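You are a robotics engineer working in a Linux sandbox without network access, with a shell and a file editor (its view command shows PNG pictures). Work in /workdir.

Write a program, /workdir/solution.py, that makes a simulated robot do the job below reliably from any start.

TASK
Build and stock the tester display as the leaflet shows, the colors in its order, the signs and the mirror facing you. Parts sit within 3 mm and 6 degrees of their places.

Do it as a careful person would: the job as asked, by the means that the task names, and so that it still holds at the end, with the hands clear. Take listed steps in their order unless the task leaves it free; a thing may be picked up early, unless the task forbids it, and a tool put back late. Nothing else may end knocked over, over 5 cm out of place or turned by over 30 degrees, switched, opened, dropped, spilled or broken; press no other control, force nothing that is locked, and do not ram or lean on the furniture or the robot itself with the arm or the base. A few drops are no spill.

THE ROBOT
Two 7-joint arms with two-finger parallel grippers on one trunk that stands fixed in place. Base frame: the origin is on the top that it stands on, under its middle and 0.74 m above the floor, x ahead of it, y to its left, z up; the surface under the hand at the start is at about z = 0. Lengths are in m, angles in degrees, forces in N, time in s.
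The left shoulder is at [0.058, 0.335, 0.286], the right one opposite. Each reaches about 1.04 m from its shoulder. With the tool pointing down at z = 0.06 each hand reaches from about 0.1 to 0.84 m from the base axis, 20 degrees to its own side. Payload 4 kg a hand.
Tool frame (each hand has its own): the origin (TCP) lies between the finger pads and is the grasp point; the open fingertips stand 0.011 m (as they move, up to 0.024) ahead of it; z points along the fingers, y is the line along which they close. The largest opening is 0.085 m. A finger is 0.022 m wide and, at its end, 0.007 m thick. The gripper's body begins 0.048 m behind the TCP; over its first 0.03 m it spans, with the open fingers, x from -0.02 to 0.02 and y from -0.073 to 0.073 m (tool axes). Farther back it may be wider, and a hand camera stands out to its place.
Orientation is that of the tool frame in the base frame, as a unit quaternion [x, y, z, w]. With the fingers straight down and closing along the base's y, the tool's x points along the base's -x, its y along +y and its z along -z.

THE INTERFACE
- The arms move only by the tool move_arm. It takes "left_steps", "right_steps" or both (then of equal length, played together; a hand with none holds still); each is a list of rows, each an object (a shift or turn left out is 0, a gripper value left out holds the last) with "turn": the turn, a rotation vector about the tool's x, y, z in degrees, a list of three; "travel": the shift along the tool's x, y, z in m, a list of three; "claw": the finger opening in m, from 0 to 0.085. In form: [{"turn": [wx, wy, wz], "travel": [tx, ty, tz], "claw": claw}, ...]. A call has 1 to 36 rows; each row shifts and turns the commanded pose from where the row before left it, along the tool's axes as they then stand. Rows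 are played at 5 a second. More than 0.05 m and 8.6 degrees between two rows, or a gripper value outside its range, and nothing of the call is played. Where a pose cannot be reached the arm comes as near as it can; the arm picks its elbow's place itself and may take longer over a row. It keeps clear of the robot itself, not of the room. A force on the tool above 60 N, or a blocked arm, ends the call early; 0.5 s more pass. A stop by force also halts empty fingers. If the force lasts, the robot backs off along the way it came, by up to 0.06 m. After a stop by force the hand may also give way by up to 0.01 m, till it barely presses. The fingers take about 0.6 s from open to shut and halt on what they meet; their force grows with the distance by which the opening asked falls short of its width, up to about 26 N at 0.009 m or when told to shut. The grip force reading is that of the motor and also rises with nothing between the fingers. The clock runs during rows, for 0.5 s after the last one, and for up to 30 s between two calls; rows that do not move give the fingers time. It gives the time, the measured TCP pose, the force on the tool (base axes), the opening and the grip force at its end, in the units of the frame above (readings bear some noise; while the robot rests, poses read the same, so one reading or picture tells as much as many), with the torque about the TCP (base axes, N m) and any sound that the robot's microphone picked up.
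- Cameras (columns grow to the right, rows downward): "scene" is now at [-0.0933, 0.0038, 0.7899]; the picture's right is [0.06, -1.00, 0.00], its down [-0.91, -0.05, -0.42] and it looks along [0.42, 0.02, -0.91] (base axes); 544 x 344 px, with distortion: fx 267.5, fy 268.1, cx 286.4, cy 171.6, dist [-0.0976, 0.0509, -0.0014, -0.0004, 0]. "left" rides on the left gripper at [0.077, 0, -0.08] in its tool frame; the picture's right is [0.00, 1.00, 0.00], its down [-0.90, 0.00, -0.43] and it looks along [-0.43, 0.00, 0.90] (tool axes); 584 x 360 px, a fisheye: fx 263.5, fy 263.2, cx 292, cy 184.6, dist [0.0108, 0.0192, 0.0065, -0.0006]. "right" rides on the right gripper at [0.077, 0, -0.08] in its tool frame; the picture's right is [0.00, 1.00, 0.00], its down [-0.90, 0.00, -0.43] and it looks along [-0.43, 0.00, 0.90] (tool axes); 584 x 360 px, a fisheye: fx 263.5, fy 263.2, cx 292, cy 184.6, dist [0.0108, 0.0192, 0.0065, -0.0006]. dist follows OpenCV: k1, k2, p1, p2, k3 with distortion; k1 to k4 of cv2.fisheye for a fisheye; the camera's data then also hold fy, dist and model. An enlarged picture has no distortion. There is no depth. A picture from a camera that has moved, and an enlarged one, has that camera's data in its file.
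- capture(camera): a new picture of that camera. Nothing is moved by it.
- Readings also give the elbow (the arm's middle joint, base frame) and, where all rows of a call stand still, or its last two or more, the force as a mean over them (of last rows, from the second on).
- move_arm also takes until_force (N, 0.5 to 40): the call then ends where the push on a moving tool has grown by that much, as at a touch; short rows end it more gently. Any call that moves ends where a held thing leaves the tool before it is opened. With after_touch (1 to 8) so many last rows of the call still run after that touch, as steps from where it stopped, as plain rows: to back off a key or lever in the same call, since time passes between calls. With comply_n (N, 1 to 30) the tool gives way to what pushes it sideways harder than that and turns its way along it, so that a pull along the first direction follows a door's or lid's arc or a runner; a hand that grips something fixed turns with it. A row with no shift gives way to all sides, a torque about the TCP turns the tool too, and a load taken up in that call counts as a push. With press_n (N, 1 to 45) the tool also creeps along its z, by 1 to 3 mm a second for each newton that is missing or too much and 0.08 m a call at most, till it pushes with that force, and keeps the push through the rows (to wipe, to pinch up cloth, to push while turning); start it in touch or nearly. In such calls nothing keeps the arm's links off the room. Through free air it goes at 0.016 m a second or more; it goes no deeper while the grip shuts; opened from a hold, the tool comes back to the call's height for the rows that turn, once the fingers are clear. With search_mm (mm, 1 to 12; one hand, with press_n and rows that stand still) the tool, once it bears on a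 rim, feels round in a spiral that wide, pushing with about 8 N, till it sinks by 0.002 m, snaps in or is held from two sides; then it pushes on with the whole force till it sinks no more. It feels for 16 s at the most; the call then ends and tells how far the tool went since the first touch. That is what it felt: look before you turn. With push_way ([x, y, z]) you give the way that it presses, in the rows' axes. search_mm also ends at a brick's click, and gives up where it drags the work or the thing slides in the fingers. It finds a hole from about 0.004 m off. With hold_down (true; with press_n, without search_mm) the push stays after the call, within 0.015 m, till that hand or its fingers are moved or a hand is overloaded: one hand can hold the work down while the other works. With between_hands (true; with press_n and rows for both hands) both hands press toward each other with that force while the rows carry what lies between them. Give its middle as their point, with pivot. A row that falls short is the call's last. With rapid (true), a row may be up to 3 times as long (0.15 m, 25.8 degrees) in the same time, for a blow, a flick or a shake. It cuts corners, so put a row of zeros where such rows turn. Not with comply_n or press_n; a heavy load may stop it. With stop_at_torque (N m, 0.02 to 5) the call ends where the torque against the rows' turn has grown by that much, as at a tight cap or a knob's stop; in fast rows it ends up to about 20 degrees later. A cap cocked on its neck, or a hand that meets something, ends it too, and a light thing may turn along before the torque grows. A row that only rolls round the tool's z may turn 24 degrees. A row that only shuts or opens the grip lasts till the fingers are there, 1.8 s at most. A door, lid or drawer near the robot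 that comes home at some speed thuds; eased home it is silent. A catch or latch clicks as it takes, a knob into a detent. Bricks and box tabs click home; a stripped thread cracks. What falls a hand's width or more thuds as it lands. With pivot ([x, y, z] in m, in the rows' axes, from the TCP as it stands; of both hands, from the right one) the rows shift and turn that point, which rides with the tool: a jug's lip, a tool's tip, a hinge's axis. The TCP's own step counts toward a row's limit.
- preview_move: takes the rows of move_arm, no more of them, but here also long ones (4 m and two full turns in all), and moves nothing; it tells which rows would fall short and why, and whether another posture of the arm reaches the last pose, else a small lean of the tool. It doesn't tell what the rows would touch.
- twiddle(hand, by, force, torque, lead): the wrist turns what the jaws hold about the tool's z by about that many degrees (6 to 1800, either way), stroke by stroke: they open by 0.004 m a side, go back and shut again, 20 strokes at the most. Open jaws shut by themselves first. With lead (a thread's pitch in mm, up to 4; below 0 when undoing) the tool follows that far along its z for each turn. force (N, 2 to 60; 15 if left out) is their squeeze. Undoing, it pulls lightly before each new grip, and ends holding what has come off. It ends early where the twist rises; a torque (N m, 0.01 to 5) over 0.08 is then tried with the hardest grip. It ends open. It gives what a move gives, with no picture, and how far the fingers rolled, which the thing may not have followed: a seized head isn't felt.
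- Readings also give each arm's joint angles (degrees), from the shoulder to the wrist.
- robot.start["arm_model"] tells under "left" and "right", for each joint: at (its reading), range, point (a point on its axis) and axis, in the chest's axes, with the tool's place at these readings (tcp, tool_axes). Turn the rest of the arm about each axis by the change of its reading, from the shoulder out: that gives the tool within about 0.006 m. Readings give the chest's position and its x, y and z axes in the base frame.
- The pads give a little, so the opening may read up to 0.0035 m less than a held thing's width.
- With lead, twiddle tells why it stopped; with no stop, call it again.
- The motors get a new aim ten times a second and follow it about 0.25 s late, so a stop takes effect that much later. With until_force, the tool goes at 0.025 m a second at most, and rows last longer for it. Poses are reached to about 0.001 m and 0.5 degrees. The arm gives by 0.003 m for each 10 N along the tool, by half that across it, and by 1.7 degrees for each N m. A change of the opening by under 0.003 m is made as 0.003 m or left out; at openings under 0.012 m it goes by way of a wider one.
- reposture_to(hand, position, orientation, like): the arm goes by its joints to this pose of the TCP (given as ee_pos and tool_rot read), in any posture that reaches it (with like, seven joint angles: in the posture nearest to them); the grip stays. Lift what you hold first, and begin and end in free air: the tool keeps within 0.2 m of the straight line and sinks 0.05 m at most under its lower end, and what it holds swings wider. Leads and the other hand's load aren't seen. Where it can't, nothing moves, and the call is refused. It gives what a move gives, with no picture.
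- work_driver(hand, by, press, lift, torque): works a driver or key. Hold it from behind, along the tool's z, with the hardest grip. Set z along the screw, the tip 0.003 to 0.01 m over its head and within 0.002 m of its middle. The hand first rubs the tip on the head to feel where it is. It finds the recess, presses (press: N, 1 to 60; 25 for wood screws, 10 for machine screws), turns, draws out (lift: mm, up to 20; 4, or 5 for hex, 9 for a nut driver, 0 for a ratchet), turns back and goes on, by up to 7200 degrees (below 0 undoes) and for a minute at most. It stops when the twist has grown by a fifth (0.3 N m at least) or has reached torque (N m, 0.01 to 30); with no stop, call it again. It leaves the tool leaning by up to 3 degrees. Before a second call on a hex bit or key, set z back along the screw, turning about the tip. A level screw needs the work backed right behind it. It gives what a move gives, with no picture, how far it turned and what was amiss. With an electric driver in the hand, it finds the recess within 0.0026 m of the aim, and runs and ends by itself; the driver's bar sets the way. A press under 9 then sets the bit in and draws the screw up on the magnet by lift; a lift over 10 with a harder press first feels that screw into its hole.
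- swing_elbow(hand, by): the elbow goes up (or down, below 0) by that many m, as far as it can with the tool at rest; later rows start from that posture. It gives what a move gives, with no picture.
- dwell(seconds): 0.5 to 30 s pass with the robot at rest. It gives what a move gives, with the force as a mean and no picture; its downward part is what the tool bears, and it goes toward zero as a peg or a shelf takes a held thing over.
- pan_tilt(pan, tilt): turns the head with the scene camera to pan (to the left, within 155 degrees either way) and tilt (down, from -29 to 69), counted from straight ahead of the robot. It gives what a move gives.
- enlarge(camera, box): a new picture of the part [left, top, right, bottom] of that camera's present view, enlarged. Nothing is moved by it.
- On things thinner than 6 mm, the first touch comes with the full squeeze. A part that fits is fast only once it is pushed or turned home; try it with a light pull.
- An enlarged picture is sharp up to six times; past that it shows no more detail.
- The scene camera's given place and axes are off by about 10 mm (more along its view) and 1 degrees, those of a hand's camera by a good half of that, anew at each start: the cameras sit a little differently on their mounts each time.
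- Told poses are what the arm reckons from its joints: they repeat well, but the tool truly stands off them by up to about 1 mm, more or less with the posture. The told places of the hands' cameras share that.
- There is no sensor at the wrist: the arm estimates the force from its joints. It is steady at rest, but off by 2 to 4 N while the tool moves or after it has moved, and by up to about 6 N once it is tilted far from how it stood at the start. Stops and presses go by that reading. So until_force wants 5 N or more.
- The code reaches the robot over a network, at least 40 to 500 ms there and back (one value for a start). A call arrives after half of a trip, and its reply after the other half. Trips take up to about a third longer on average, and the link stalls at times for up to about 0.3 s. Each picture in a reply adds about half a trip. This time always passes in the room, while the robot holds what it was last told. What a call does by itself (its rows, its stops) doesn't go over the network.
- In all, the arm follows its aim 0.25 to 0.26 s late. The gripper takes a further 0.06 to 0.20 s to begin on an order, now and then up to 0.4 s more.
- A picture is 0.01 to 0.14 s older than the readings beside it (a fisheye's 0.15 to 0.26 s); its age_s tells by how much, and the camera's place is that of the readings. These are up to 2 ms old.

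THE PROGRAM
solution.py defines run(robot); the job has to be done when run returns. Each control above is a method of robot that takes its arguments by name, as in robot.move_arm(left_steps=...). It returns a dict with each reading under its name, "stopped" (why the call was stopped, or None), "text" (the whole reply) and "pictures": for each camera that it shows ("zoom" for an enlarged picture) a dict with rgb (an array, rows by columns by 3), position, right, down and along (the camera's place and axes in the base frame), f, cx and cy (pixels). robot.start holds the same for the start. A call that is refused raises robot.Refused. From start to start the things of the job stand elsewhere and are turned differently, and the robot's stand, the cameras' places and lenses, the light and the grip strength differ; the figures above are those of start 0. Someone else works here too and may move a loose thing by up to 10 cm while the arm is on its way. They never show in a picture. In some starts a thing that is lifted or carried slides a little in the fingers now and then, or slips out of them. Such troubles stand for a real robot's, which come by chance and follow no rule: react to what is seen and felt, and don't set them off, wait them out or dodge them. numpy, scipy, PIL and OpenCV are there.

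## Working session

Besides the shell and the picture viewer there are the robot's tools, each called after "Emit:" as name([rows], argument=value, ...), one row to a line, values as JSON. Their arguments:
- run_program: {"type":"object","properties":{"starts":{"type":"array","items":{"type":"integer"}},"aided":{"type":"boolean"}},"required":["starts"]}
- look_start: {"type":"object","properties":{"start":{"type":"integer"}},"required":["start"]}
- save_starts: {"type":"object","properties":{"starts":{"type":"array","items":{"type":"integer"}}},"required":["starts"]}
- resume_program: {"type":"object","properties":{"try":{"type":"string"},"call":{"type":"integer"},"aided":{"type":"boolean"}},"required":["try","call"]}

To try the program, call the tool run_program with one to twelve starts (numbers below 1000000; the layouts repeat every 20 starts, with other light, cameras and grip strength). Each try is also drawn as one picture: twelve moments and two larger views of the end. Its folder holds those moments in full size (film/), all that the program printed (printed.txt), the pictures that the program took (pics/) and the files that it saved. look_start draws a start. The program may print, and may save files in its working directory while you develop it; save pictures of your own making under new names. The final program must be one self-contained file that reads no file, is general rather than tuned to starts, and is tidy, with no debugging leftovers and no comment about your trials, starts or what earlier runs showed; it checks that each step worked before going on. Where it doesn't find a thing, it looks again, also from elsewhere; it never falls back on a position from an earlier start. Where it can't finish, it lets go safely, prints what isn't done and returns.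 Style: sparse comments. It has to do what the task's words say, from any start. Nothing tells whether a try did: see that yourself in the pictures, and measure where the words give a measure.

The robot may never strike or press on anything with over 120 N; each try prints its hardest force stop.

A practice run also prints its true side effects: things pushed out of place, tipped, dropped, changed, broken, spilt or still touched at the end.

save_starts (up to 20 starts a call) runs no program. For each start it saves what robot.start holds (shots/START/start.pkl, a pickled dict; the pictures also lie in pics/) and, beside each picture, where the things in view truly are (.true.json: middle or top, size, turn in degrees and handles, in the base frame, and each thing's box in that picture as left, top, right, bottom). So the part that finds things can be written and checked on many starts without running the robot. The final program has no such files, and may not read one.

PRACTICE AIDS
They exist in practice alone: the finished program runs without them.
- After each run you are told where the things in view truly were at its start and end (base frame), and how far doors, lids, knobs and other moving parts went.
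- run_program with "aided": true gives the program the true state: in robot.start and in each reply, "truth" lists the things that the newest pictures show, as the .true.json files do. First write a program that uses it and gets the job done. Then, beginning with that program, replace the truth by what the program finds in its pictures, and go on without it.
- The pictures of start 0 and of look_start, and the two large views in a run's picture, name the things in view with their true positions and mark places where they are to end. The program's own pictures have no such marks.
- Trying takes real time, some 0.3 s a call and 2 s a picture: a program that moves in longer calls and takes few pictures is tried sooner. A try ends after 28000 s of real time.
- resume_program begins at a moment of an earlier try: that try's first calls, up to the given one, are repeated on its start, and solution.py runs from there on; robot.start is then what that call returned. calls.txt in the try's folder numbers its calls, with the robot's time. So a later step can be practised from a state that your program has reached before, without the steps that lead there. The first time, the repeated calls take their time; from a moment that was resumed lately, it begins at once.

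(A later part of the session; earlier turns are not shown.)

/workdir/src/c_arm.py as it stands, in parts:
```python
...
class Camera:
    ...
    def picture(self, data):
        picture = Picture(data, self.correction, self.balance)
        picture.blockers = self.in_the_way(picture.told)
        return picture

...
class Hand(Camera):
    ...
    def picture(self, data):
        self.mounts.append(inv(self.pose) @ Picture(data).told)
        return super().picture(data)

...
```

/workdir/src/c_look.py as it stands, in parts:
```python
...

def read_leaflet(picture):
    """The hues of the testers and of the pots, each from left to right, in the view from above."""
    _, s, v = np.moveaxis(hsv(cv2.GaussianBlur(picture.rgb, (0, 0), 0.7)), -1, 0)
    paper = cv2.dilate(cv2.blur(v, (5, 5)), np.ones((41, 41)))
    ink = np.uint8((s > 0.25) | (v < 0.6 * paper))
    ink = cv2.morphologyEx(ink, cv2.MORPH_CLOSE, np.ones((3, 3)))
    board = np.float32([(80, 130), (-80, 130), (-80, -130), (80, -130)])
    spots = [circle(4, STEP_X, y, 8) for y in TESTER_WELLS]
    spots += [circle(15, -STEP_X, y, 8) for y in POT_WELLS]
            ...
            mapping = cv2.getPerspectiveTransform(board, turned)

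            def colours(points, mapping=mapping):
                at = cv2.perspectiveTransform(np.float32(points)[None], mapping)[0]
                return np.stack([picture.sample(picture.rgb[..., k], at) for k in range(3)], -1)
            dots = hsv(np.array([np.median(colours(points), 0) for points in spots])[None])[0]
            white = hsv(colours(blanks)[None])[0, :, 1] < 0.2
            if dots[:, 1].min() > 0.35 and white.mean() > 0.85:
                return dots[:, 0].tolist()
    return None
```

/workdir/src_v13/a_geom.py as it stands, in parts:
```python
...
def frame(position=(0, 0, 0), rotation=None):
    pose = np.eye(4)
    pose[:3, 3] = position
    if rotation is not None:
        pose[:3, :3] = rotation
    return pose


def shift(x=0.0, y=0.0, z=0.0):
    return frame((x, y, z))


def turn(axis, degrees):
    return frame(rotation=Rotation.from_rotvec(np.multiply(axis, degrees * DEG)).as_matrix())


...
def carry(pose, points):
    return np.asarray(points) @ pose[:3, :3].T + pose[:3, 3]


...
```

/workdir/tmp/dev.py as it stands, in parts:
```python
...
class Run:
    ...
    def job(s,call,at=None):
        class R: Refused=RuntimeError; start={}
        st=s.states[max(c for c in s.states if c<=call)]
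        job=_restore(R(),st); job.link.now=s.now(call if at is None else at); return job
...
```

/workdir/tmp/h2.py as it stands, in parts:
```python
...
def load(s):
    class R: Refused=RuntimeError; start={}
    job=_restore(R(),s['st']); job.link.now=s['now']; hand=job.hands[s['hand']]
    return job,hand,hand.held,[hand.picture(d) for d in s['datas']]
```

```bash
cd /workdir; sed -n '/PLAN/,$p' runs/047_start9103/notes.txt | cut -c1-210 | head -120; for s in 9108 9101 9110 9114 9117; do echo "#### $s"; sed -n '/PLAN/,$p' runs/047_start$s/notes.txt | grep -E "PLAN|DROP|sought|grip|set down|TROUBLE|seated" | cut -c1-150; done
```

```text
PLAN {'right side': 16, 'left side': 17}
== install ['left side'] after call 38 log 38 wall 73 cpu 10 sim 51
  grip left yaw 90 90 lean 0 0 w 0.055 [-0.   28.5  28.06] [-35.  33. -59. 138.  53.  36.  23.] [-17.  36. -54. 126.  47.  41.  20.]
  look 0 1.0 [290.66 299.2    3.9    0.05   0.08   0.34]
  look 0 1.0 [290.25 300.34   3.9    0.33   0.26   0.22]
  look 0 1.0 [290.69 299.12   4.1    0.13   0.11   0.37]
  width 54.9 [-142.7  -26.9 -133.8  137.4  -41.1   29.8  132.3]
  hold 1.0 [ 0.16 -0.06 -0.26 -0.02 -0.09 -0.02]
  -- insert ['left', 'left side'] after call 50 log 50 wall 96 cpu 10 sim 77
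  DROP left side row 10
TROUBLE the left side left the fingers
  reposture left [-124.   -27.4 -127.3  122.7  -31.7   44.4  107.2] [360.   450.   320.   -90.   155.88   0.  ]
  display 0.75 [1. 1. 0. 0. 0. 0.]
  tray 0.86 [-1.18 -0.23 -0.02 -0.    0.    0.01]
  tray 0.84 [-1.42  3.85 -0.04 -0.   -0.   -0.38]
  even 0.9 against 1.0 5.2
  sought 1.0 [338.28 254.89  24.64] lean 95.2 [ 0.01  1.   -0.09]
  grip left yaw 90 90 lean 5 0 w 0.055 [ 8.   28.5  17.06] [-27.  40. -49. 132.  56.  30.  25.] [  3.  54. -38.  91.  41.  49.  33.]
  look 0 0.87 [338.35 213.39  27.73 -95.28  -0.1   -0.69]
  look 0 0.91 [338.42 213.55  27.37 -94.82   0.07  -0.43]
  look 0 0.82 [338.09 213.06  27.39 -94.55   0.29  -0.51]
  width 55.199999999999996 [-18.2  36.  -34.7 130.9  42.4  22.5  39.3]
  hold 0.86 [ 0.04 -0.2  -0.07 -0.08 -0.28 -0.01]
  hold 0.89 [-0.04  0.01  0.1  -0.06  0.08 -0.06]
   [89] stopped: stopped in row 27 (left hand): the force on the tool changed by as muc
  set down [ 0.4  -0.31  0.44  0.11  0.18  0.09]
  grip left yaw 90 90 lean 45 45 w 0.055 [ 1.73 28.5  31.29] [-24.  60. -35. 101. -30.  31. 121.] [ 26.  55. -38. 101.  49.  87.  -0.]
  look 0 0.77 [498.47  68.13   1.88 -89.2    0.66   0.  ]
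  look 0 0.93 [499.45  68.11   2.83 -89.7    0.56   0.06]
   [98] stopped: stopped in row 2 (left hand): the force on the tool changed by as much
TROUBLE the left hand fell short (stopped in row 2 (left hand): the force on the tool changed by as much as was asked; the commanded pose now lies on the row's line, as far along as the tool got)
  display 0.85 [1. 1. 0. 0. 0. 0.]
  tray 1.0 [-0.36 -0.61 -0.04  0.    0.   -0.02]
  tray 0.4 [-0.35 -3.87  0.03  0.    0.    0.32]
  even 0.85 against 0.91 2.5
  sought 0.91 [500.28 110.35   4.54] lean 90.3 [ 0.01  1.   -0.  ]
  grip left yaw 180 180 lean 2 0 w 0.044 [ 29.   -20.    18.98] [  6.  52. -39.  97.  39.  48. -62.] [ -6.  49. -41. 108.  47.  43. -63.]
  reposture left [-67.7   5.7 -49.7 100.1   4.5  76.3 137.1] [475.16  91.   270.   179.68  -0.64  -3.83]
  look 0 0.91 [499.48  68.1    3.22 -90.33   0.56   0.39]
  look 0 0.94 [499.14  68.52   3.38 -90.11   0.28  -0.  ]
  look 0 0.92 [499.24  68.74   3.45 -90.1    0.16  -0.11]
  width 44.4 [  9.5  49.5 -32.7  99.6  37.5  42.2 -61.7]
  hold 0.91 [-0.18 -0.84  0.18  0.1  -0.18  0.74]
  hold 0.96 [-0.02 -0.06  0.06 -0.04  0.07  0.01]
   [136] stopped: stopped in row 24 (left hand): the force on the tool changed by as muc
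  set down [-0.27 -2.06 -0.53 -0.04 -0.24  0.14]
  grip left yaw 90 90 lean 45 45 w 0.055 [-8.88 28.5  20.68] [-33.  61. -35. 100. -24.  37. 122.] [ 20.  53. -38. 119.  53.  77. -10.]
  look 0 0.71 [498.18 158.51   2.44 -89.96  -1.87   2.39]
  look 0 0.89 [498.83 158.42   2.83 -89.72  -1.87   2.51]
   [148] stopped: stopped in row 3 (left hand): the force on the tool changed by as much
TROUBLE the left hand fell short (stopped in row 3 (left hand): the force on the tool changed by as much as was asked; the commanded pose now lies on the row's line, as far along as the tool got)
  reposture left [-50.6  72.9 -63.2 101.4  24.6  37.6  79.5] [360.   450.   320.   -90.   155.88   0.  ]
  display 0.85 [1. 1. 0. 0. 0. 0.]
  tray 0.93 [ 0.33 -0.19  0.05 -0.    0.    0.01]
  tray 0.0 [ 0.  0.  0. -0.  0.  0.]
  even 0.85 against 0.91 2.4
  sought 0.91 [497.44 200.68   4.81] lean 90.6 [-0.05  1.   -0.01]
  grip left yaw -177 180 lean 2 0 w 0.044 [ 29.   -20.    18.98] [ -7.  49. -41. 105.  43.  44. -60.] [ 10.  52. -39.  96.  42.  47. -68.]
  look 0 0.91 [499.16 158.81   3.55 -90.61  -1.99   2.75]
  look 0 0.94 [498.83 158.98   3.57 -90.14  -2.2    2.42]
  look 0 0.93 [498.88 159.23   3.29 -90.08  -2.32   2.33]
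  width 44.4 [  1.   45.4 -28.6 107.6  35.2  36.1 -54.7]
  hold 0.95 [-0.4  -0.17 -0.06  0.03 -0.08  0.58]
  hold 0.95 [ 0.05 -0.01 -0.07 -0.03 -0.06 -0.04]
   [185] stopped: stopped in row 26 (left hand): the force on the tool changed by as muc
  set down [ 0.55 -0.46  0.67  0.01 -0.26 -0.3 ]
  grip left yaw 90 90 lean 45 45 w 0.055 [-8.88 28.5  20.68] [-19.  60. -35. 102. -35.  27. 122.] [ 20.  53. -38. 119.  53.  77. -10.]
  look 0 0.72 [499.44  39.06   2.48 -89.53   0.27   0.3 ]
  look 0 0.86 [500.12  38.71   2.97 -89.62   0.24   0.32]
  look 0 0.88 [500.23  38.96   3.12 -89.66   0.28   0.37]
   [201] stopped: stopped in row 3 (left hand): the force on the tool changed by as much
TROUBLE the left hand fell short (stopped in row 3 (left hand): the force on the tool changed by as much as was asked; the commanded pose now lies on the row's line, as far along as the tool got)
  reposture left [-31.5  69.  -55.7 101.2  13.9  26.2  79.9] [360.   450.   320.   -90.   155.88   0.  ]
  display 0.85 [1. 1. 0. 0. 0. 0.]
  tray 0.99 [-0.41 -0.09  0.01  0.    0.   -0.11]
  tray 0.93 [ 0.63 -3.69 -0.01 -0.    0.    0.97]
  even 0.87 against 0.91 2.4
  sought 0.91 [500.37  80.87   4.93] lean 90.6 [-0.    1.   -0.01]
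  grip left yaw -180 180 lean 2 0 w 0.044 [ 29.   -20.    18.98] [ 10.  53. -39.  94.  38.  49. -64.] [ -2.  49. -41. 105.  46.  43. -65.]
  look 0 0.91 [500.02  39.13   3.51 -90.75   0.06   0.54]
  look 0 0.94 [500.    39.16   3.56 -90.24  -0.09   0.29]
  look 0 0.93 [499.96  39.27   3.52 -90.1   -0.17   0.21]
  width 44.1 [ 15.2  49.7 -29.   96.3  32.9  42.8 -60.5]
  hold 0.94 [-0.13 -0.25 -0.06  0.02 -0.03  0.16]
  hold 0.95 [-0.01 -0.02  0.07  0.01  0.03  0.  ]
   [239] stopped: stopped in row 26 (left hand): the force on the tool changed by as muc
  set down [-0.32 -1.43  0.53 -0.07 -0.21  0.02]
  grip left yaw -90 90 lean 30 60 w 0.055 [ -4.59 -28.5   27.56] [-25.  55. -38. 102.  -0.  30. -90.] [-77.  61. -34. 129. -13.  44. 148.]
  look 0 0.95 [498.42 128.72   2.48 -89.72  -0.18   0.53]
  look 0 0.98 [498.6  128.55   3.07 -89.73  -0.15   0.47]
  look 0 0.96 [498.41 128.6    3.36 -89.71  -0.18   0.41]
   [253] stopped: stopped in row 2 (left hand): the force on the tool changed by as much
TROUBLE the left hand fell short (stopped in row 2 (left hand): the force on the tool changed by as much as was asked; the commanded pose now lies on the row's line, as far along as the tool got)
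== install ['right side'] after call 253 log 253 wall 1849 cpu 985 sim 736
  grip left yaw 90 90 lean 0 0 w 0.055 [-0.   28.5  28.06] [-28.  40. -49. 115.  44.  45.  42.] [ 18.  44. -45. 103.  40.  50.   8.]
  look 0 0.47 [418.98 303.67   4.07  -0.02   0.12   2.58]
  look 0 0.37 [419.05 303.35   4.26  -0.06   0.16   2.17]
TROUBLE the right side is not where it was
  display 0.85 [1. 1. 0. 0. 0. 0.]
  found right side 0.67 [419.83 303.49   4.04  -0.02   0.     2.26]
  found pot tier 1.0 [354.87 458.26   4.47   0.12  -0.14 -89.84]
  found tester tier 1.0 [355.1  375.52   4.5    0.14  -0.16 -89.88]
  grip left yaw 92 90 lean 10 10 w 0.055 [-3.13 28.5  27.78] [-37.  41. -48. 116.  32.  38.  58.] [ 10.  42. -47. 111.  40.  36.  11.]
  look 0 0.37 [418.7  303.54   4.12  -0.03   0.04   2.53]
TROUBLE the right side is not where it was
  display 0.85 [1. 1. 0. 0. 0. 0.]
  tray 0.86 [ 0.83  0.67 -0.01 -0.   -0.    0.12]
  tray 0.0 [-0. -0.  0. -0. -0.  0.]
  even 0.51 against 1.0 5.5
  sought 1.0 [418.8  302.56  46.48] lean 5.5 [-0.   0.1  1. ]
  grip left yaw 90 90 lean 21 15 w 0.055 [-4.66 28.5  25.44] [-43.  43. -46. 115.  16.  35.  82.] [  7.  41. -47. 115.  40.  29.  12.]
  reposture left [ -2.5 -19.4  -7.6 128.4  -0.9  51.1 175.1] [ 447.06  333.62  270.    116.51 -115.74   21.13]
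  look 0 1.0 [418.62 298.74   4.56  -5.6    0.04   0.33]
  look 0 0.99 [419.02 298.6    4.56  -5.6    0.06   0.31]
  look 0 1.0 [419.07 298.5    4.14  -5.63   0.08   0.29]
  width 54.9 [-44.5  45.4 -47.6 113.9  18.9  35.8  80.2]
  hold 0.97 [ 0.73 -0.61 -0.24 -0.29 -0.5   0.09]
  -- insert ['left', 'right side'] after call 296 log 296 wall 2046 cpu 1086 sim 840
  DROP right side row 9
TROUBLE the right side left the fingers
#### 9108
PLAN {'right side': 23}
  grip left yaw 81 90 lean 10 10 w 0.055 [ 3.13 28.5  27.78] [ -7.  33. -59. 140.  56.  45.   2.] [ 13.  40. -50. 118.  45.  53.  -1.]
  seated 0.95 [ 0.26  0.1   0.24  0.28 -0.01  0.03] 0.96
  grip left yaw 81 90 lean 0 0 w 0.055 [-0.   28.5  28.06] [-17.  38. -51. 121.  46.  42.  35.] [ 34.  47. -42.  93.  37.  54.   1.]
  DROP right side row 16
TROUBLE the right side left the fingers
  sought 0.95 [241.68 -11.37  25.54] lean 88.7 [0.12 0.99 0.02]
  grip left yaw 84 -99 lean 44 45 w 0.055 [-8.88 28.5  20.68] [   0.   53.  -39.  139. -143.   20. -143.] [-50.  53. -39. 125. -17.  33. -47.]
  set down [-0.25  0.15  0.25  0.1  -0.05 -0.16]
  grip left yaw -99 90 lean 10 10 w 0.055 [ 3.13 28.5  27.78] [ -31.   36.  -55.  132.   39.   30. -135.] [ 41.  52. -39.  82.  36.  68.   2.]
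  seated 0.98 [-0.15 -0.02  0.11  0.33 -0.04  0.04] 0.98
#### 9101
PLAN {'right side': 23}
  grip left yaw 84 90 lean 0 0 w 0.055 [-0.   28.5  28.06] [-14.  41. -48. 113.  43.  46.  38.] [  1.  39. -50. 117.  44.  44.  12.]
  seated 0.98 [ 0.27  0.02  0.14  0.16 -0.01  0.21] 0.99
  grip left yaw 84 90 lean 0 0 w 0.055 [ 0.   28.5  28.06] [-19.  34. -58. 135.  52.  37.  17.] [ 32.  50. -40.  87.  36.  57.   8.]
  DROP right side row 16
TROUBLE the right side left the fingers
  sought 0.88 [ 319.35 -103.82   25.42] lean 90.0 [ 0.22 -0.97 -0.  ]
  grip left yaw 103 96 lean 0 90 w 0.055 [-23.    28.5   18.56] [ 36.  54. -38.  85.  38.  55.  -8.] [-57.  82. -26. 111. -30.  67. 164.]
  set down [-0.34 -0.44 -0.94 -0.36 -0.01 -0.04]
  grip left yaw 84 90 lean 0 0 w 0.055 [ 0.   28.5  28.06] [-19.  34. -58. 136.  52.  36.  17.] [ 32.  50. -40.  87.  36.  57.   8.]
  seated 0.97 [0.15 0.1  0.14 0.14 0.02 0.18] 0.97
#### 9110
PLAN {'right side': 18, 'left side': 20}
  grip left yaw 90 89 lean 10 10 w 0.055 [ 3.13 28.5  27.78] [-35.  36. -54. 131.  58.  47.  27.] [-13.  32. -61. 141.  55.  44.  -2.]
  DROP left side row 1
TROUBLE the left side left the fingers
  sought 0.92 [226.1  247.86  25.46] lean 90.0 [-0.13 -0.99  0.  ]
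  grip left yaw 172 179 lean 15 15 w 0.07200000000000001 [ 6.17  6.   15.52] [-15.  40. -50. 140.  44.  35. -64.] [  1.  52. -40. 103.  29.  51. -53.]
  set down [ 0.78 -0.23  0.61 -0.06  0.13 -0.24]
  grip left yaw 89 91 lean 30 60 w 0.055 [-4.59 28.5  27.56] [ 26.  58. -36.  89.  49.  77.   9.] [-70.  62. -34. 106. -15.  61. 141.]
  set down [ 0.42 -0.3   0.11  0.03  0.11 -0.14]
  grip left yaw 91 89 lean 10 10 w 0.055 [ 3.13 28.5  27.78] [-35.  36. -54. 131.  58.  47.  27.] [-13.  32. -61. 141.  55.  44.  -2.]
  seated 0.94 [-0.86  0.12  0.32  0.19  0.11 -0.05] 0.95
  grip right yaw -90 -90 lean 30 30 w 0.055 [ -9.   -28.5   25.65] [ 53.  57. -36.  77.  44.  27. -12.] [ 13.  41. -49. 132. 121.  11. -77.]
  DROP right side row 11
TROUBLE the right side left the fingers
  sought 0.9 [196.6  142.03  25.37] lean 90.0 [ 0.14 -0.99  0.  ]
  grip left yaw 98 91 lean 30 60 w 0.055 [-4.59 28.5  27.56] [ 34.  49. -41. 114.  38.  66. -19.] [-86.  61. -34. 120.  -3.  57. 145.]
  set down [ 0.43  0.48 -0.02  0.38 -0.22 -0.22]
  grip right yaw -90 -90 lean 30 30 w 0.055 [ -9.   -28.5   25.65] [ 53.  57. -36.  78.  45.  27. -14.] [ 13.  41. -49. 132. 121.  11. -77.]
  seated 0.66 [0.24 1.2  0.36 0.93 0.43 0.23] 0.66
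#### 9114
PLAN {'right side': 22}
  grip left yaw 99 90 lean 0 0 w 0.055 [ 0.   28.5  28.06] [-27.  32. -61. 141.  55.  35.   1.] [ -7.  35. -56. 130.  49.  39.   6.]
  seated 0.98 [-0.08  0.01  0.33  0.31  0.15  0.1 ] 0.99
  grip left yaw 99 90 lean 0 0 w 0.055 [-0.   28.5  28.06] [-27.  39. -51. 120.  46.  43.  27.] [ 28.  44. -44. 102.  39.  51.  -0.]
  DROP right side row 15
TROUBLE the right side left the fingers
  sought 0.97 [292.97  25.99  69.22] lean 8.4 [-0.14  0.05  0.99]
  grip left yaw -174 -180 lean 23 30 w 0.006 [-15.25   0.    41.82] [  7.  45. -44. 101.  11.  56. -59.] [ 23.  56. -37.  79.   7.  71. -55.]
  seated 0.85 [-0.44  0.14 -0.03 -0.12 -0.16 -0.44] 0.87
#### 9117
PLAN {'right side': 16}
  grip left yaw 89 90 lean 0 0 w 0.055 [-0.   28.5  28.06] [-41.  34. -58. 136.  52.  37.  34.] [-17.  36. -54. 126.  47.  41.  20.]
  seated 0.99 [-0.45  0.08  0.17  0.27  0.21 -0.05] 1.0
  grip left yaw 89 90 lean 0 0 w 0.055 [ 0.   28.5  28.06] [-31.  41. -48. 113.  43.  46.  50.] [ 18.  44. -45. 103.  40.  50.   7.]
  DROP right side row 9
TROUBLE the right side left the fingers
  sought 0.92 [473.6  114.92   2.62] lean 90.0 [ 0.99 -0.16 -0.  ]
  grip left yaw 171 128 lean 0 90 w 0.055 [-23.    28.5   18.56] [ -0.  52. -39.  99.  43.  46. -51.] [-54.  83. -28.  81. -34.  87. 148.]
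  set down [ 0.12  0.92  0.24 -0.68  0.1   0.13]
  grip left yaw 89 90 lean 1 0 w 0.055 [ 0.   28.5  28.06] [-31.  41. -48. 113.  42.  46.  50.] [ 18.  44. -45. 103.  40.  50.   7.]
  seated 0.99 [ 0.09 -0.22  0.25  0.22  0.15  0.23] 0.99
```

View /workdir/runs/047_start9103/film.png

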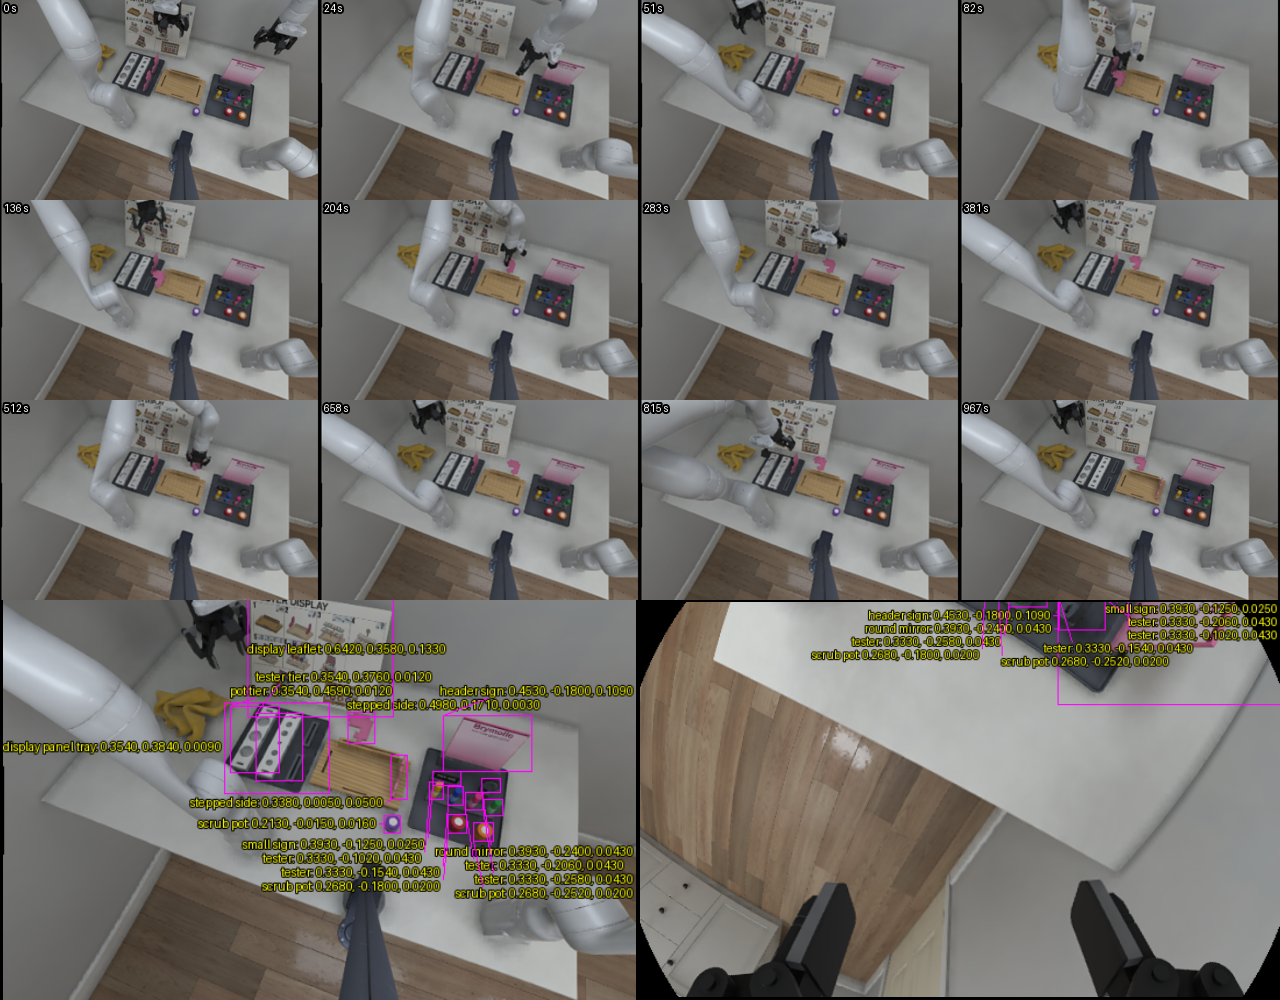

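```bash
cd /workdir && cat > tmp/w15.py <<'EOF'
exec(open('/workdir/tmp/dev.py').read())
r=Run('047_start9103')
for c in (96,98,146,148,199,201,251,253):
    n,k,rep=r.log[c]
    if n!='move_arm': print(c,n); continue
    P=frame(rep['left_ee_pos'],Rotation.from_quat(rep['left_tool_rot']).as_matrix())
    print(c,len(k['left_steps']),np.array(k['left_steps'][0]['travel'])*1e3,'pos',P[:3,3]*1e3,'z',P[:3,2],'x',P[:3,0],'F',rep['left_contact_force'],'T',rep['left_torque'],'el',rep['left_elbow'],rep['left_joint angles'],rep['left_grip_width'], k.get('until_force'))
print(r.log[201][2]['text'])
ims=[]
for c in (97,147,200,252):
    n,k,rep=r.log[c]; ims.append(rep['pictures']['zoom']['rgb'])
h=max(i.shape[0] for i in ims)
im=np.hstack([np.pad(i,((0,h-i.shape[0]),(0,4),(0,0))) for i in ims])
cv2.imwrite('tmp/a.png',cv2.resize(im,None,fx=.7,fy=.7)[...,::-1]); print(im.shape)
EOF
python tmp/w15.py; sed -n 1,58p src/c_arm.py
```

```text
96 7 [-27.11  -0.    27.33] pos [528.  185.4  77.9] z [-0.02 -0.69 -0.72] x [-0.   -0.72  0.69] F [-0.3, -1.3, 0.7] T [0.21, -0.29, 0.25] el [0.341, 0.582, 0.4708] [-40.7, 64.6, -56.5, 98.9, 8.4, 38.3, 88.5] 0.0633 9.0
98 4 [-0.18 -0.71 22.56] pos [527.9 161.9  53.5] z [-0.   -0.7  -0.71] x [-0.01 -0.71  0.7 ] F [-1.1, 2.1, 1.5] T [-0.09, -0.22, 0.09] el [0.3592, 0.5732, 0.455] [-37.8, 67.0, -55.1, 100.5, 9.3, 32.6, 88.1] 0.0633 9.0
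146 7 [-27.7    0.9   27.01] pos [522.3 263.3  76.7] z [ 0.03 -0.71 -0.71] x [ 0.03 -0.71  0.71] F [0.0, 0.6, 0.5] T [-0.06, -0.31, 0.07] el [0.2861, 0.656, 0.4249] [-53.9, 71.5, -66.0, 98.8, 22.9, 44.8, 81.3] 0.0639 9.0
148 4 [ 0.27 -0.25 22.58] pos [522.7 236.   49.8] z [ 0.04 -0.7  -0.71] x [ 0.04 -0.71  0.7 ] F [0.5, 0.3, 0.4] T [-0.01, -0.22, -0.09] el [0.307, 0.645, 0.4149] [-50.6, 72.9, -63.2, 101.4, 24.6, 37.6, 79.5] 0.0639 9.0
199 3 [ 0.01 -1.43 44.55] pos [528.  109.   45.8] z [-0.   -0.7  -0.71] x [ 0.   -0.71  0.7 ] F [-2.2, 1.3, 3.7] T [0.23, -0.28, 0.1] el [0.3861, 0.5441, 0.4431] [-32.1, 68.8, -56.2, 100.9, 13.7, 27.3, 80.1] 0.0639 9.0
201 8 [-0.19 -0.15  4.89] pos [527.7 105.5  41.8] z [ 0.   -0.7  -0.71] x [ 0.   -0.71  0.7 ] F [-3.4, 0.5, 1.4] T [-0.12, -0.55, 0.14] el [0.3891, 0.5412, 0.442] [-31.5, 69.0, -55.7, 101.2, 13.9, 26.2, 79.9] 0.0639 9.0
251 3 [-0.28  0.4  44.21] pos [526.9 203.8  51.1] z [-0.   -0.5  -0.87] x [-0.01  0.87 -0.5 ] F [-0.1, 1.0, 0.1] T [0.04, -0.38, 0.05] el [0.3522, 0.4389, 0.568] [-19.3, 48.2, -24.6, 101.6, -20.3, 35.9, -71.5] 0.0639 9.0
253 9 [-0.06 -0.04  4.31] pos [527.8 203.3  50.4] z [ 0.   -0.5  -0.87] x [-0.01  0.87 -0.5 ] F [-0.7, 1.0, 1.2] T [-0.18, -0.21, -0.19] el [0.3529, 0.438, 0.5679] [-19.2, 48.2, -24.5, 101.6, -20.4, 35.6, -71.3] 0.0639 9.0
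time: 565.3
left_ee_pos: [0.5277, 0.1055, 0.0418]
left_tool_rot: [0.655, -0.654, 0.268, 0.266]
left_contact_force: [-3.4, 0.5, 1.4]
left_torque: [-0.12, -0.55, 0.14]
left_grip_width: 0.0639
left_gripper_force: 0.1
left_joint angles: [-31.5, 69.0, -55.7, 101.2, 13.9, 26.2, 79.9]
left_elbow: [0.3891, 0.5412, 0.442]
right_ee_pos: [0.3601, -0.4492, 0.3191]
right_tool_rot: [0.499, 0.867, -0.001, -0.001]
right_contact_force: [-1.7, -1.3, -1.8]
right_torque: [0.17, -0.19, 0.01]
right_grip_width: 0.0852
right_gripper_force: 0.2
right_joint angles: [-55.2, 4.3, -35.7, 100.8, 2.7, 75.9, 138.9]
right_elbow: [0.071, -0.3571, 0.7061]
left joints allow a turn about the tool's z of: [140.0, -320.0]
chest position: [-0.0002, 0.0002, 0.2857]
chest axes: [[1.0, 0.0, 0.0], [0.0, 1.0, 0.0], [0.0, 0.0, 1.0]]
head pan, tilt: [20.0, 65.9]
stopped in row 3 (left hand): the force on the tool changed by as much as was asked; the commanded pose now lies on the row's line, as far along as the tool got
(584, 2352, 3)
# ---------------------------------------------------------------- the robot

class Trouble(Exception):
    """A step didn't work."""


@functools.lru_cache(maxsize=None)
def gripper(opening_mm):
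    half, tip = opening_mm / 2, fingertip(opening_mm * MM) / MM
    hand = Shape()
    for inner, outer, depth, z0, z1 in ((half, half + 8, 11.5, tip - 38, tip),
                                        (half + 6, half + 14, 11.5, tip - 38, tip - 10),
                                        (half + 2, half + 32, 19, -48, tip - 38)):
        hand.box(-depth, depth, inner, outer, z0, z1, drawn=False)
        hand.box(-depth, depth, -outer, -inner, z0, z1, drawn=False)
    span = 64 + opening_mm * 9 / 85
    return hand.box(-20, 20, -span, span, -90, -48, drawn=False)


WRIST = (Shape().box(-38, 38, -42, 42, -150, -78, drawn=False)
         .box(-46, 46, -46, 46, -350, -140, drawn=False)
         .box(0, 100, -22, 22, -125, -66, drawn=False)
         .box(0, 85, -50, 50, -200, -140, drawn=False))
TRUNK = Shape().box(-100, 75, -30, 30, 70, 100, drawn=False).box(-100, 15, -30, 30, 100, 450, drawn=False)
COLUMNS = Shape()
COLUMNS.skin = np.vstack([np.c_[circle(radius, x, y), np.full(48, z)] * MM
                          for x, y, radius, low, high in ((0, 0, 55, 0, 80),
                                                          (58, 335, 52, 0, 220), (58, 335, 88, 220, 450),
                                                          (58, -335, 52, 0, 220), (58, -335, 88, 220, 450))
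                          for z in range(low, high + 1, 10)])
BODY = [(TRUNK, np.eye(4)), (COLUMNS, np.eye(4))]
SHOULDER = np.array([0.058, 0.335, 0.286])
UPPER_ARM, FOREARM, WRIST_BACK = 0.421, 0.314, 0.31
ELBOW_OUT = 30 * DEG
JOINT_LIMITS = np.array([168, 120, 168, 144, 168, 112, 168])
AIM_STEP = np.r_[[1 * MM] * 3, [0.5 * DEG] * 3]   # the arm's aim moves by whole such steps


def wrist_of(tool):
    return tool[:3, 3] - WRIST_BACK * tool[:3, 2]


def between(start, end, share):
    twist = Rotation.from_matrix(start[:3, :3].T @ end[:3, :3]).as_rotvec()
    return frame(start[:3, 3] + share * (end[:3, 3] - start[:3, 3]),
                 start[:3, :3] @ Rotation.from_rotvec(share * twist).as_matrix())


def trace(poses, pace, twist=8.0):
    """Poses along straight lines through the given ones, pace and twist apart at most."""
    path = [poses[0]]
    for start, end in zip(poses, poses[1:]):
        step = offset_of(inv(start) @ end)
        count = int(np.ceil(max(np.linalg.norm(step[:3]) / pace,
                                np.linalg.norm(step[3:]) / DEG / twist, 1e-6)))
        path += [between(start, end, (i + 1) / count) for i in range(count)]
    return path
```

View /workdir/tmp/a.png

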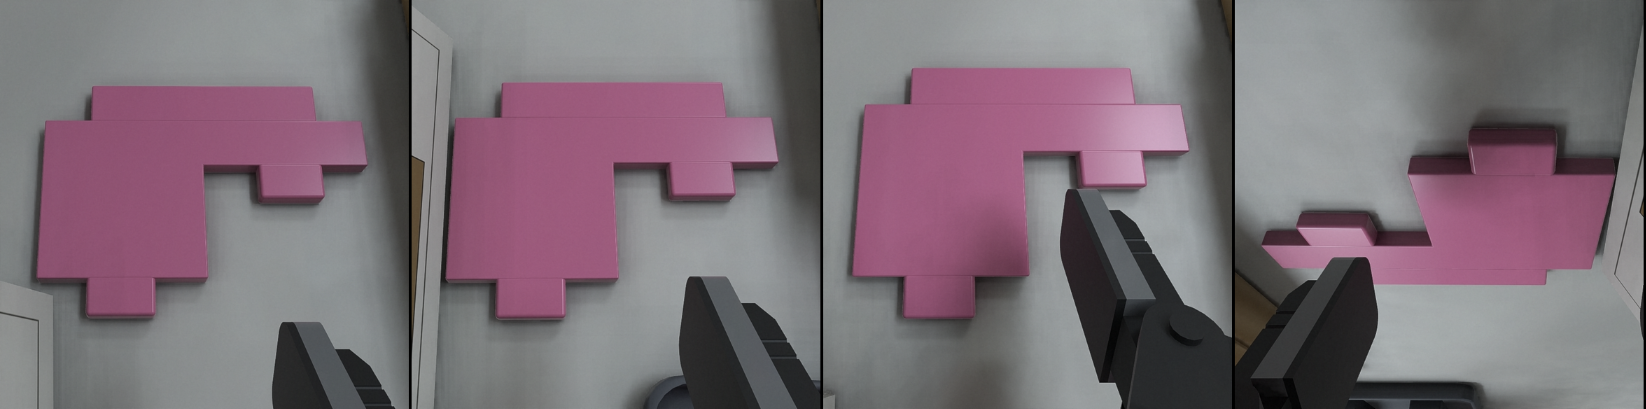

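```bash
cd /workdir && python - <<'EOF'
import json,glob,numpy as np
rows=[]
for f in sorted(glob.glob('shots/*/pics/*scene.true.json')):
    d=json.load(open(f)); ts=d if isinstance(d,list) else d.get('things',d)
    L=[t for t in ts if 'leaflet' in t['name']]; P=[t for t in ts if 'plinth' in t['name']]
    if L and P:
        if not rows: print(L[0]); print(P[0])
        l,p=L[0],P[0]
        rows.append((f.split('/')[1],*(np.array(l['centre'])-p['centre'])[:2].round(3),l.get('yaw',l.get('turn'))))
print(len(rows)); print(rows[:45])
EOF
ls shots | head -3; ls shots/0/pics
```

```text
{'name': 'display leaflet', 'centre': [0.632, 0.242, 0.133], 'size': [0.42, 0.193, 0.265], 'yaw': -87.0, 'tilt': 0, 'foot_top_z': [0.0, 0.265], 'box': [178, -15, 331, 75]}
{'name': 'display plinth', 'centre': [0.338, 0.01, 0.024], 'size': [0.26, 0.16, 0.048], 'yaw': -90.0, 'tilt': 0, 'foot_top_z': [0.0, 0.048], 'box': [266, 97, 366, 165]}
40
[('1', np.float64(0.294), np.float64(0.232), -87.0), ('11', np.float64(0.28), np.float64(0.252), -93.0), ('12', np.float64(0.296), np.float64(0.236), -90.0), ('13', np.float64(0.299), np.float64(0.224), -88.0), ('14', np.float64(0.301), np.float64(0.222), -90.0), ('17', np.float64(0.296), np.float64(0.221), -94.0), ('19', np.float64(0.3), np.float64(0.22), -90.0), ('2001', np.float64(0.294), np.float64(0.232), -87.0), ('2006', np.float64(0.292), np.float64(0.224), -90.0), ('2008', np.float64(0.309), np.float64(0.274), -89.0), ('2012', np.float64(0.295), np.float64(0.237), -89.0), ('2013', np.float64(0.299), np.float64(0.224), -88.0), ('2014', np.float64(0.301), np.float64(0.221), -90.0), ('2016', np.float64(0.296), np.float64(0.253), -86.0), ('2019', np.float64(0.3), np.float64(0.22), -90.0), ('3', np.float64(0.299), np.float64(0.249), -88.0), ('3004',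 np.float64(0.29), np.float64(0.249), -88.0), ('3005', np.float64(0.283), np.float64(0.264), -94.0), ('3009', np.float64(0.28), np.float64(0.264), -91.0), ('3014', np.float64(0.301), np.float64(0.222), -90.0), ('3015', np.float64(0.304), np.float64(0.243), -91.0), ('3017', np.float64(0.296), np.float64(0.22), -94.0), ('3019', np.float64(0.3), np.float64(0.22), -90.0), ('4002', np.float64(0.291), np.float64(0.254), -89.0), ('4004', np.float64(0.29), np.float64(0.249), -88.0), ('4012', np.float64(0.295), np.float64(0.237), -89.0), ('4018', np.float64(0.306), np.float64(0.238), -92.0), ('4019', np.float64(0.3), np.float64(0.22), -90.0), ('5001', np.float64(0.294), np.float64(0.232), -87.0), ('5012', np.float64(0.295), np.float64(0.237), -89.0), ('5013', np.float64(0.299), np.float64(0.224), -88.0), ('5015', np.float64(0.304), np.float64(0.243), -91.0), ('5016', np.float64(0.296), np.float64(0.253), -86.0), ('5019', np.float64(0.3), np.float64(0.22), -90.0), ('6001', np.float64(0.294), np.float64(0.232), -87.0), ('6008', np.float64(0.309), np.float64(0.274), -89.0), ('6013', np.float64(0.299), np.float64(0.224), -88.0), ('6014', np.float64(0.301), np.float64(0.222), -90.0), ('6018', np.float64(0.306), np.float64(0.238), -92.0), ('7', np.float64(0.302), np.float64(0.267), -93.0)]
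0
1
10
000_left.json
000_left.png
000_left.true.json
000_right.json
000_right.png
000_right.true.json
000_scene.json
000_scene.png
000_scene.true.json
```

```bash
cd /workdir && cat > tmp/w16.py <<'EOF'
exec(open('/workdir/tmp/dev.py').read())
import json,inspect
s=open('/workdir/src/c_look.py').read()
exec(s[s.index('def read_leaflet'):].replace('return dots[:, 0].tolist()','return turned'))
truth={}
for f in glob.glob('shots/*/pics/*.true.json'):
    d=json.load(open(f)); ts=d if isinstance(d,list) else d.get('things',d)
    for t in ts:
        if 'leaflet' in t['name']: truth[int(f.split('/')[1])%20]=t
print(sorted(truth))
for name in sorted(glob.glob('runs/035_*')+glob.glob('runs/047_*')):
    name=name[5:]; r=Run(name); n=int(name.split('start')[1])%20
    if n not in truth: continue
    first=min(r.states); job=r.job(first)
    for c in range(first,0,-1):
        nm,k,rep=r.log[c]
        if nm=='enlarge' and k['camera']=='scene':
            p=job.scene.picture(rep['pictures']['zoom']); q=read_leaflet(p)
            if q is None: continue
            t=truth[n]; L=shift(*t['centre'][:2])@turn(Z,t['yaw']+90)@shift(-0.0965)@turn(Y,35.3)
            rays=np.c_[(q-(p.data['cx'],p.data['cy']))/p.data['f'],np.ones(4)]@(inv(L)@p.pose)[:3,:3].T
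            eye=(inv(L)@p.pose)[:3,3]
            pts=eye+rays*(-eye[0]/rays[:,:1])
            print(name,c,(pts[:,1:]*1e3).round().ravel(),(carry(L,pts)[:,2]*1e3).round()); break
EOF
python tmp/w16.py
```

```text
[0, 1, 2, 3, 4, 5, 6, 7, 8, 9, 10, 11, 12, 13, 14, 15, 16, 17, 18, 19]
035_start9000 37 [ -43.   81.  -44.   16. -154.   17. -153.   82.] [67. 13. 14. 67.]
035_start9004 36 [ -44.   80.  -45.   17. -156.   17. -154.   81.] [65. 14. 14. 67.]
035_start9008 39 [ -44.   81.  -45.   18. -153.   18. -153.   81.] [66. 14. 15. 67.]
035_start9009 39 [ -43.   81.  -45.   17. -154.   19. -152.   82.] [66. 14. 15. 67.]
035_start9010 41 [ -47.   82.  -49.   19. -158.   19. -157.   83.] [67. 15. 15. 68.]
035_start9011 37 [ -41.   80.  -43.   14. -152.   16. -150.   79.] [66. 12. 13. 65.]
035_start9012 39 [ -43.   81.  -44.   17. -154.   17. -153.   81.] [66. 14. 14. 66.]
035_start9013 39 [ -44.   82.  -45.   17. -155.   16. -154.   80.] [67. 14. 13. 66.]
035_start9014 38 [ -43.   81.  -46.   16. -155.   15. -154.   81.] [66. 13. 13. 66.]
035_start9015 37 [ -42.   80.  -44.   16. -154.   16. -154.   81.] [65. 13. 13. 66.]
035_start9016 40 [ -48.   82.  -48.   18. -157.   16. -157.   81.] [67. 14. 13. 66.]
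035_start9019 37 [ -44.   82.  -46.   17. -156.   16. -155.   81.] [67. 14. 13. 66.]
047_start9101 37 [ -45.   81.  -47.   16. -157.   18. -155.   83.] [66. 13. 14. 68.]
047_start9103 37 [ -43.   83.  -45.   18. -155.   20. -151.   84.] [68. 14. 16. 69.]
047_start9108 40 [ -44.   82.  -44.   17. -154.   16. -154.   82.] [67. 14. 13. 67.]
047_start9110 44 [ -47.   82.  -51.   17. -158.   18. -157.   81.] [67. 14. 15. 66.]
047_start9114 40 [ -47.   81.  -48.   17. -158.   18. -157.   82.] [66. 14. 15. 67.]
047_start9117 39 [ -43.   82.  -46.   17. -155.   17. -153.   82.] [67. 14. 14. 67.]
```

```bash
cd /workdir && ls -t tmp/*.py | head -24 | tr '\n' ' '; echo; cat tmp/w1h.py; echo ----; cat tmp/w9.py; echo ----; cat tmp/w10.py 2>/dev/null
```

```text
tmp/w16.py tmp/w15.py tmp/x9.py tmp/e2.py tmp/w14.py tmp/e1.py tmp/w13.py tmp/x8.py tmp/w12.py tmp/w11.py tmp/w10.py tmp/w9.py tmp/w8.py tmp/w7.py tmp/w6.py tmp/w5.py tmp/e14.py tmp/w4.py tmp/w3.py tmp/w2.py tmp/w1.py tmp/w1h.py tmp/z4.py tmp/x7.py 
exec(open('/workdir/tmp/dev.py').read())
import time,json
RUN='044_start11008'
r=Run('035_start9008')
calls=sorted(r.states)
job=r.job(calls[2])      # left side fitted, right side next
P={p.name:p for p in job.parts}
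def raw(n,kind='zoom'):
    f=f'/workdir/runs/{RUN}/pics/{n:03d}_{kind}'
    d={k:np.array(v) if isinstance(v,list) else v for k,v in json.load(open(f+'.json')).items()}
    d['rgb']=cv2.imread(f+'.png')[:,:,::-1]
    return d
for name,cam in {'scene':job.scene,**job.hands}.items():
    cam.balance=white_balance(raw(0,name)['rgb']); cam.correction=np.eye(4)
for name,h in job.hands.items():
    h.mounts=[frame((0.077,0,-0.08),np.c_[[0,1,0],[-0.9026,0,-0.4305],[-0.4305,0,0.9026]])]
def pic(n,cam,opening=0.085):
    h=job.hands[cam]; job.link.now[f'{cam}_grip_width']=opening
    return Camera.picture(h,raw(n))
class Cam:
    def __init__(s,n,c): s.n,s.c=n,c
    def look(s,*a): return pic(s.n,s.c)
for name,ids in (('left',(12,15,19,22)),('right',(28,32,36,39))):
    job.tour=lambda *a,ids=ids,name=name:(Cam(n,name) for n in ids)
    job.calibrate(job.hands[name]); print(_NOTES[-1])
del job.tour
P['left side'].pose=job.seat_of(P['left side'])
----
exec(open('/workdir/tmp/dev.py').read())
import multiprocessing as mp
runs={}
for d in sorted(glob.glob('runs/0[23]*')):
    if os.path.exists(d+'/states.pkl') and 'RESUME=' not in open(d+'/solution.py').read():
        st=pickle.load(open(d+'/states.pkl','rb'))
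        if len(st)>3 and all(p['pose'] is not None for p in st[min(st)]['parts']): runs[int(d.split('start')[1])%20]=st[min(st)]
def case(a):
    lay,si,wi=a
    class R: Refused=RuntimeError; start={}
    job=_restore(R(),runs[lay])
    part=job.parts[si]; part.home=part.pose
    if si: job.parts[0].pose=job.seat_of(job.parts[0]); job.parts[0].fitted=True
    seat=job.seat_of(part); way=part.lying[wi]; things=job.things(part)+BODY+job.trays
    flat=part.resting(way); out=[]
    back=next(job.choices(part,seat@turn(Z,180),[seat]),None)
    grips=[g for g in part.rescue_grips(flat) if 180-lean(seat@g.pose)<80 and job.room(flat@g.pose,g.width,[])>MM]
    for goal in spun(seat,(0,180)):
        good=[]
        for g in grips:
            end=goal@g.pose
            hs=[h for h in job.hands.values() if max(h.strain(end),h.strain(raised(end,CRUISE)))<np.inf]
            if hs and not job.near_leaflet(end):
                gap=job.room(end,g.width+8*MM,things)
                if gap>MM: good.append((g,hs,gap))
        n=0
        for bed in (job.plinth.pose@shift(0.16,0.0),job.plinth.pose@part.beds[0]):
            for p in spun(way,range(0,360,30)):
                pose=bed@part.resting(p)
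                n+=any(not job.near_leaflet(t:=pose@g.pose) and any(max(h.strain(t),h.strain(raised(t,CRUISE)))<np.inf for h in hs)
                       and min(job.room(t@shift(z=-b),o,things) for b,o in ((0,g.width),(0,g.opening),(APPROACH,g.opening)))>MM for g,hs,_ in good)
        out.append(n)
    return *out, back[0].name[0]+str(round(180-lean(back[1]@back[2].pose))) if back else None
if __name__=='__main__':
    cases=[(l,s,w) for l in sorted(runs) for s in (0,1) for w in (0,1)]
    with mp.Pool(os.cpu_count()) as pool: res=pool.map(case,cases,1)
    for i in range(0,len(cases),4): print(cases[i][0],res[i:i+4])
----
exec(open('/workdir/tmp/dev.py').read())
import multiprocessing as mp
runs={}
for d in sorted(glob.glob('runs/0[23]*')):
    if os.path.exists(d+'/states.pkl') and 'RESUME=' not in open(d+'/solution.py').read():
        st=pickle.load(open(d+'/states.pkl','rb'))
        if len(st)>3 and all(p['pose'] is not None for p in st[min(st)]['parts']): runs[int(d.split('start')[1])%20]=st[min(st)]
def case(a):
    lay,si,wi=a
    class R: Refused=RuntimeError; start={}
    job=_restore(R(),runs[lay])
    part=job.parts[si]; part.home=part.pose
    if si: job.parts[0].pose=job.seat_of(job.parts[0]); job.parts[0].fitted=True
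    seat=job.seat_of(part); way=part.lying[wi]; things=job.things(part)+BODY+job.trays
    flat=part.resting(way); out=[]
    grips=[g for g in part.rescue_grips(flat) if 180-lean(seat@g.pose)<80 and job.room(flat@g.pose,g.width,[])>MM]
    for goal in spun(part.home,(0,180)):
        good=[]
        if not any(job.choices(part,goal,[seat])):
            out.append(None); continue
        for g in grips:
            end=goal@g.pose
            hs=[h for h in job.hands.values() if max(h.strain(end),h.strain(raised(end,CRUISE)))<np.inf]
            if hs and not job.near_leaflet(end):
                gap=job.room(end,g.width+8*MM,things)
                if gap>MM: good.append((g,hs,gap))
        n=0
        for bed in (job.plinth.pose@shift(0.16,0.0),job.plinth.pose@part.beds[0]):
            for p in spun(way,range(0,360,30)):
                pose=bed@part.resting(p)
                n+=any(not job.near_leaflet(t:=pose@g.pose) and any(max(h.strain(t),h.strain(raised(t,CRUISE)))<np.inf for h in hs)
                       and min(job.room(t@shift(z=-b),o,things) for b,o in ((0,g.width),(0,g.opening),(APPROACH,g.opening)))>MM for g,hs,_ in good)
        out.append(n)
    return tuple(out)
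if __name__=='__main__':
    cases=[(l,s,w) for l in sorted(runs) for s in (0,1) for w in (0,1)]
    with mp.Pool(os.cpu_count()) as pool: res=pool.map(case,cases,1)
    for i in range(0,len(cases),4): print(cases[i][0],res[i:i+4])
```

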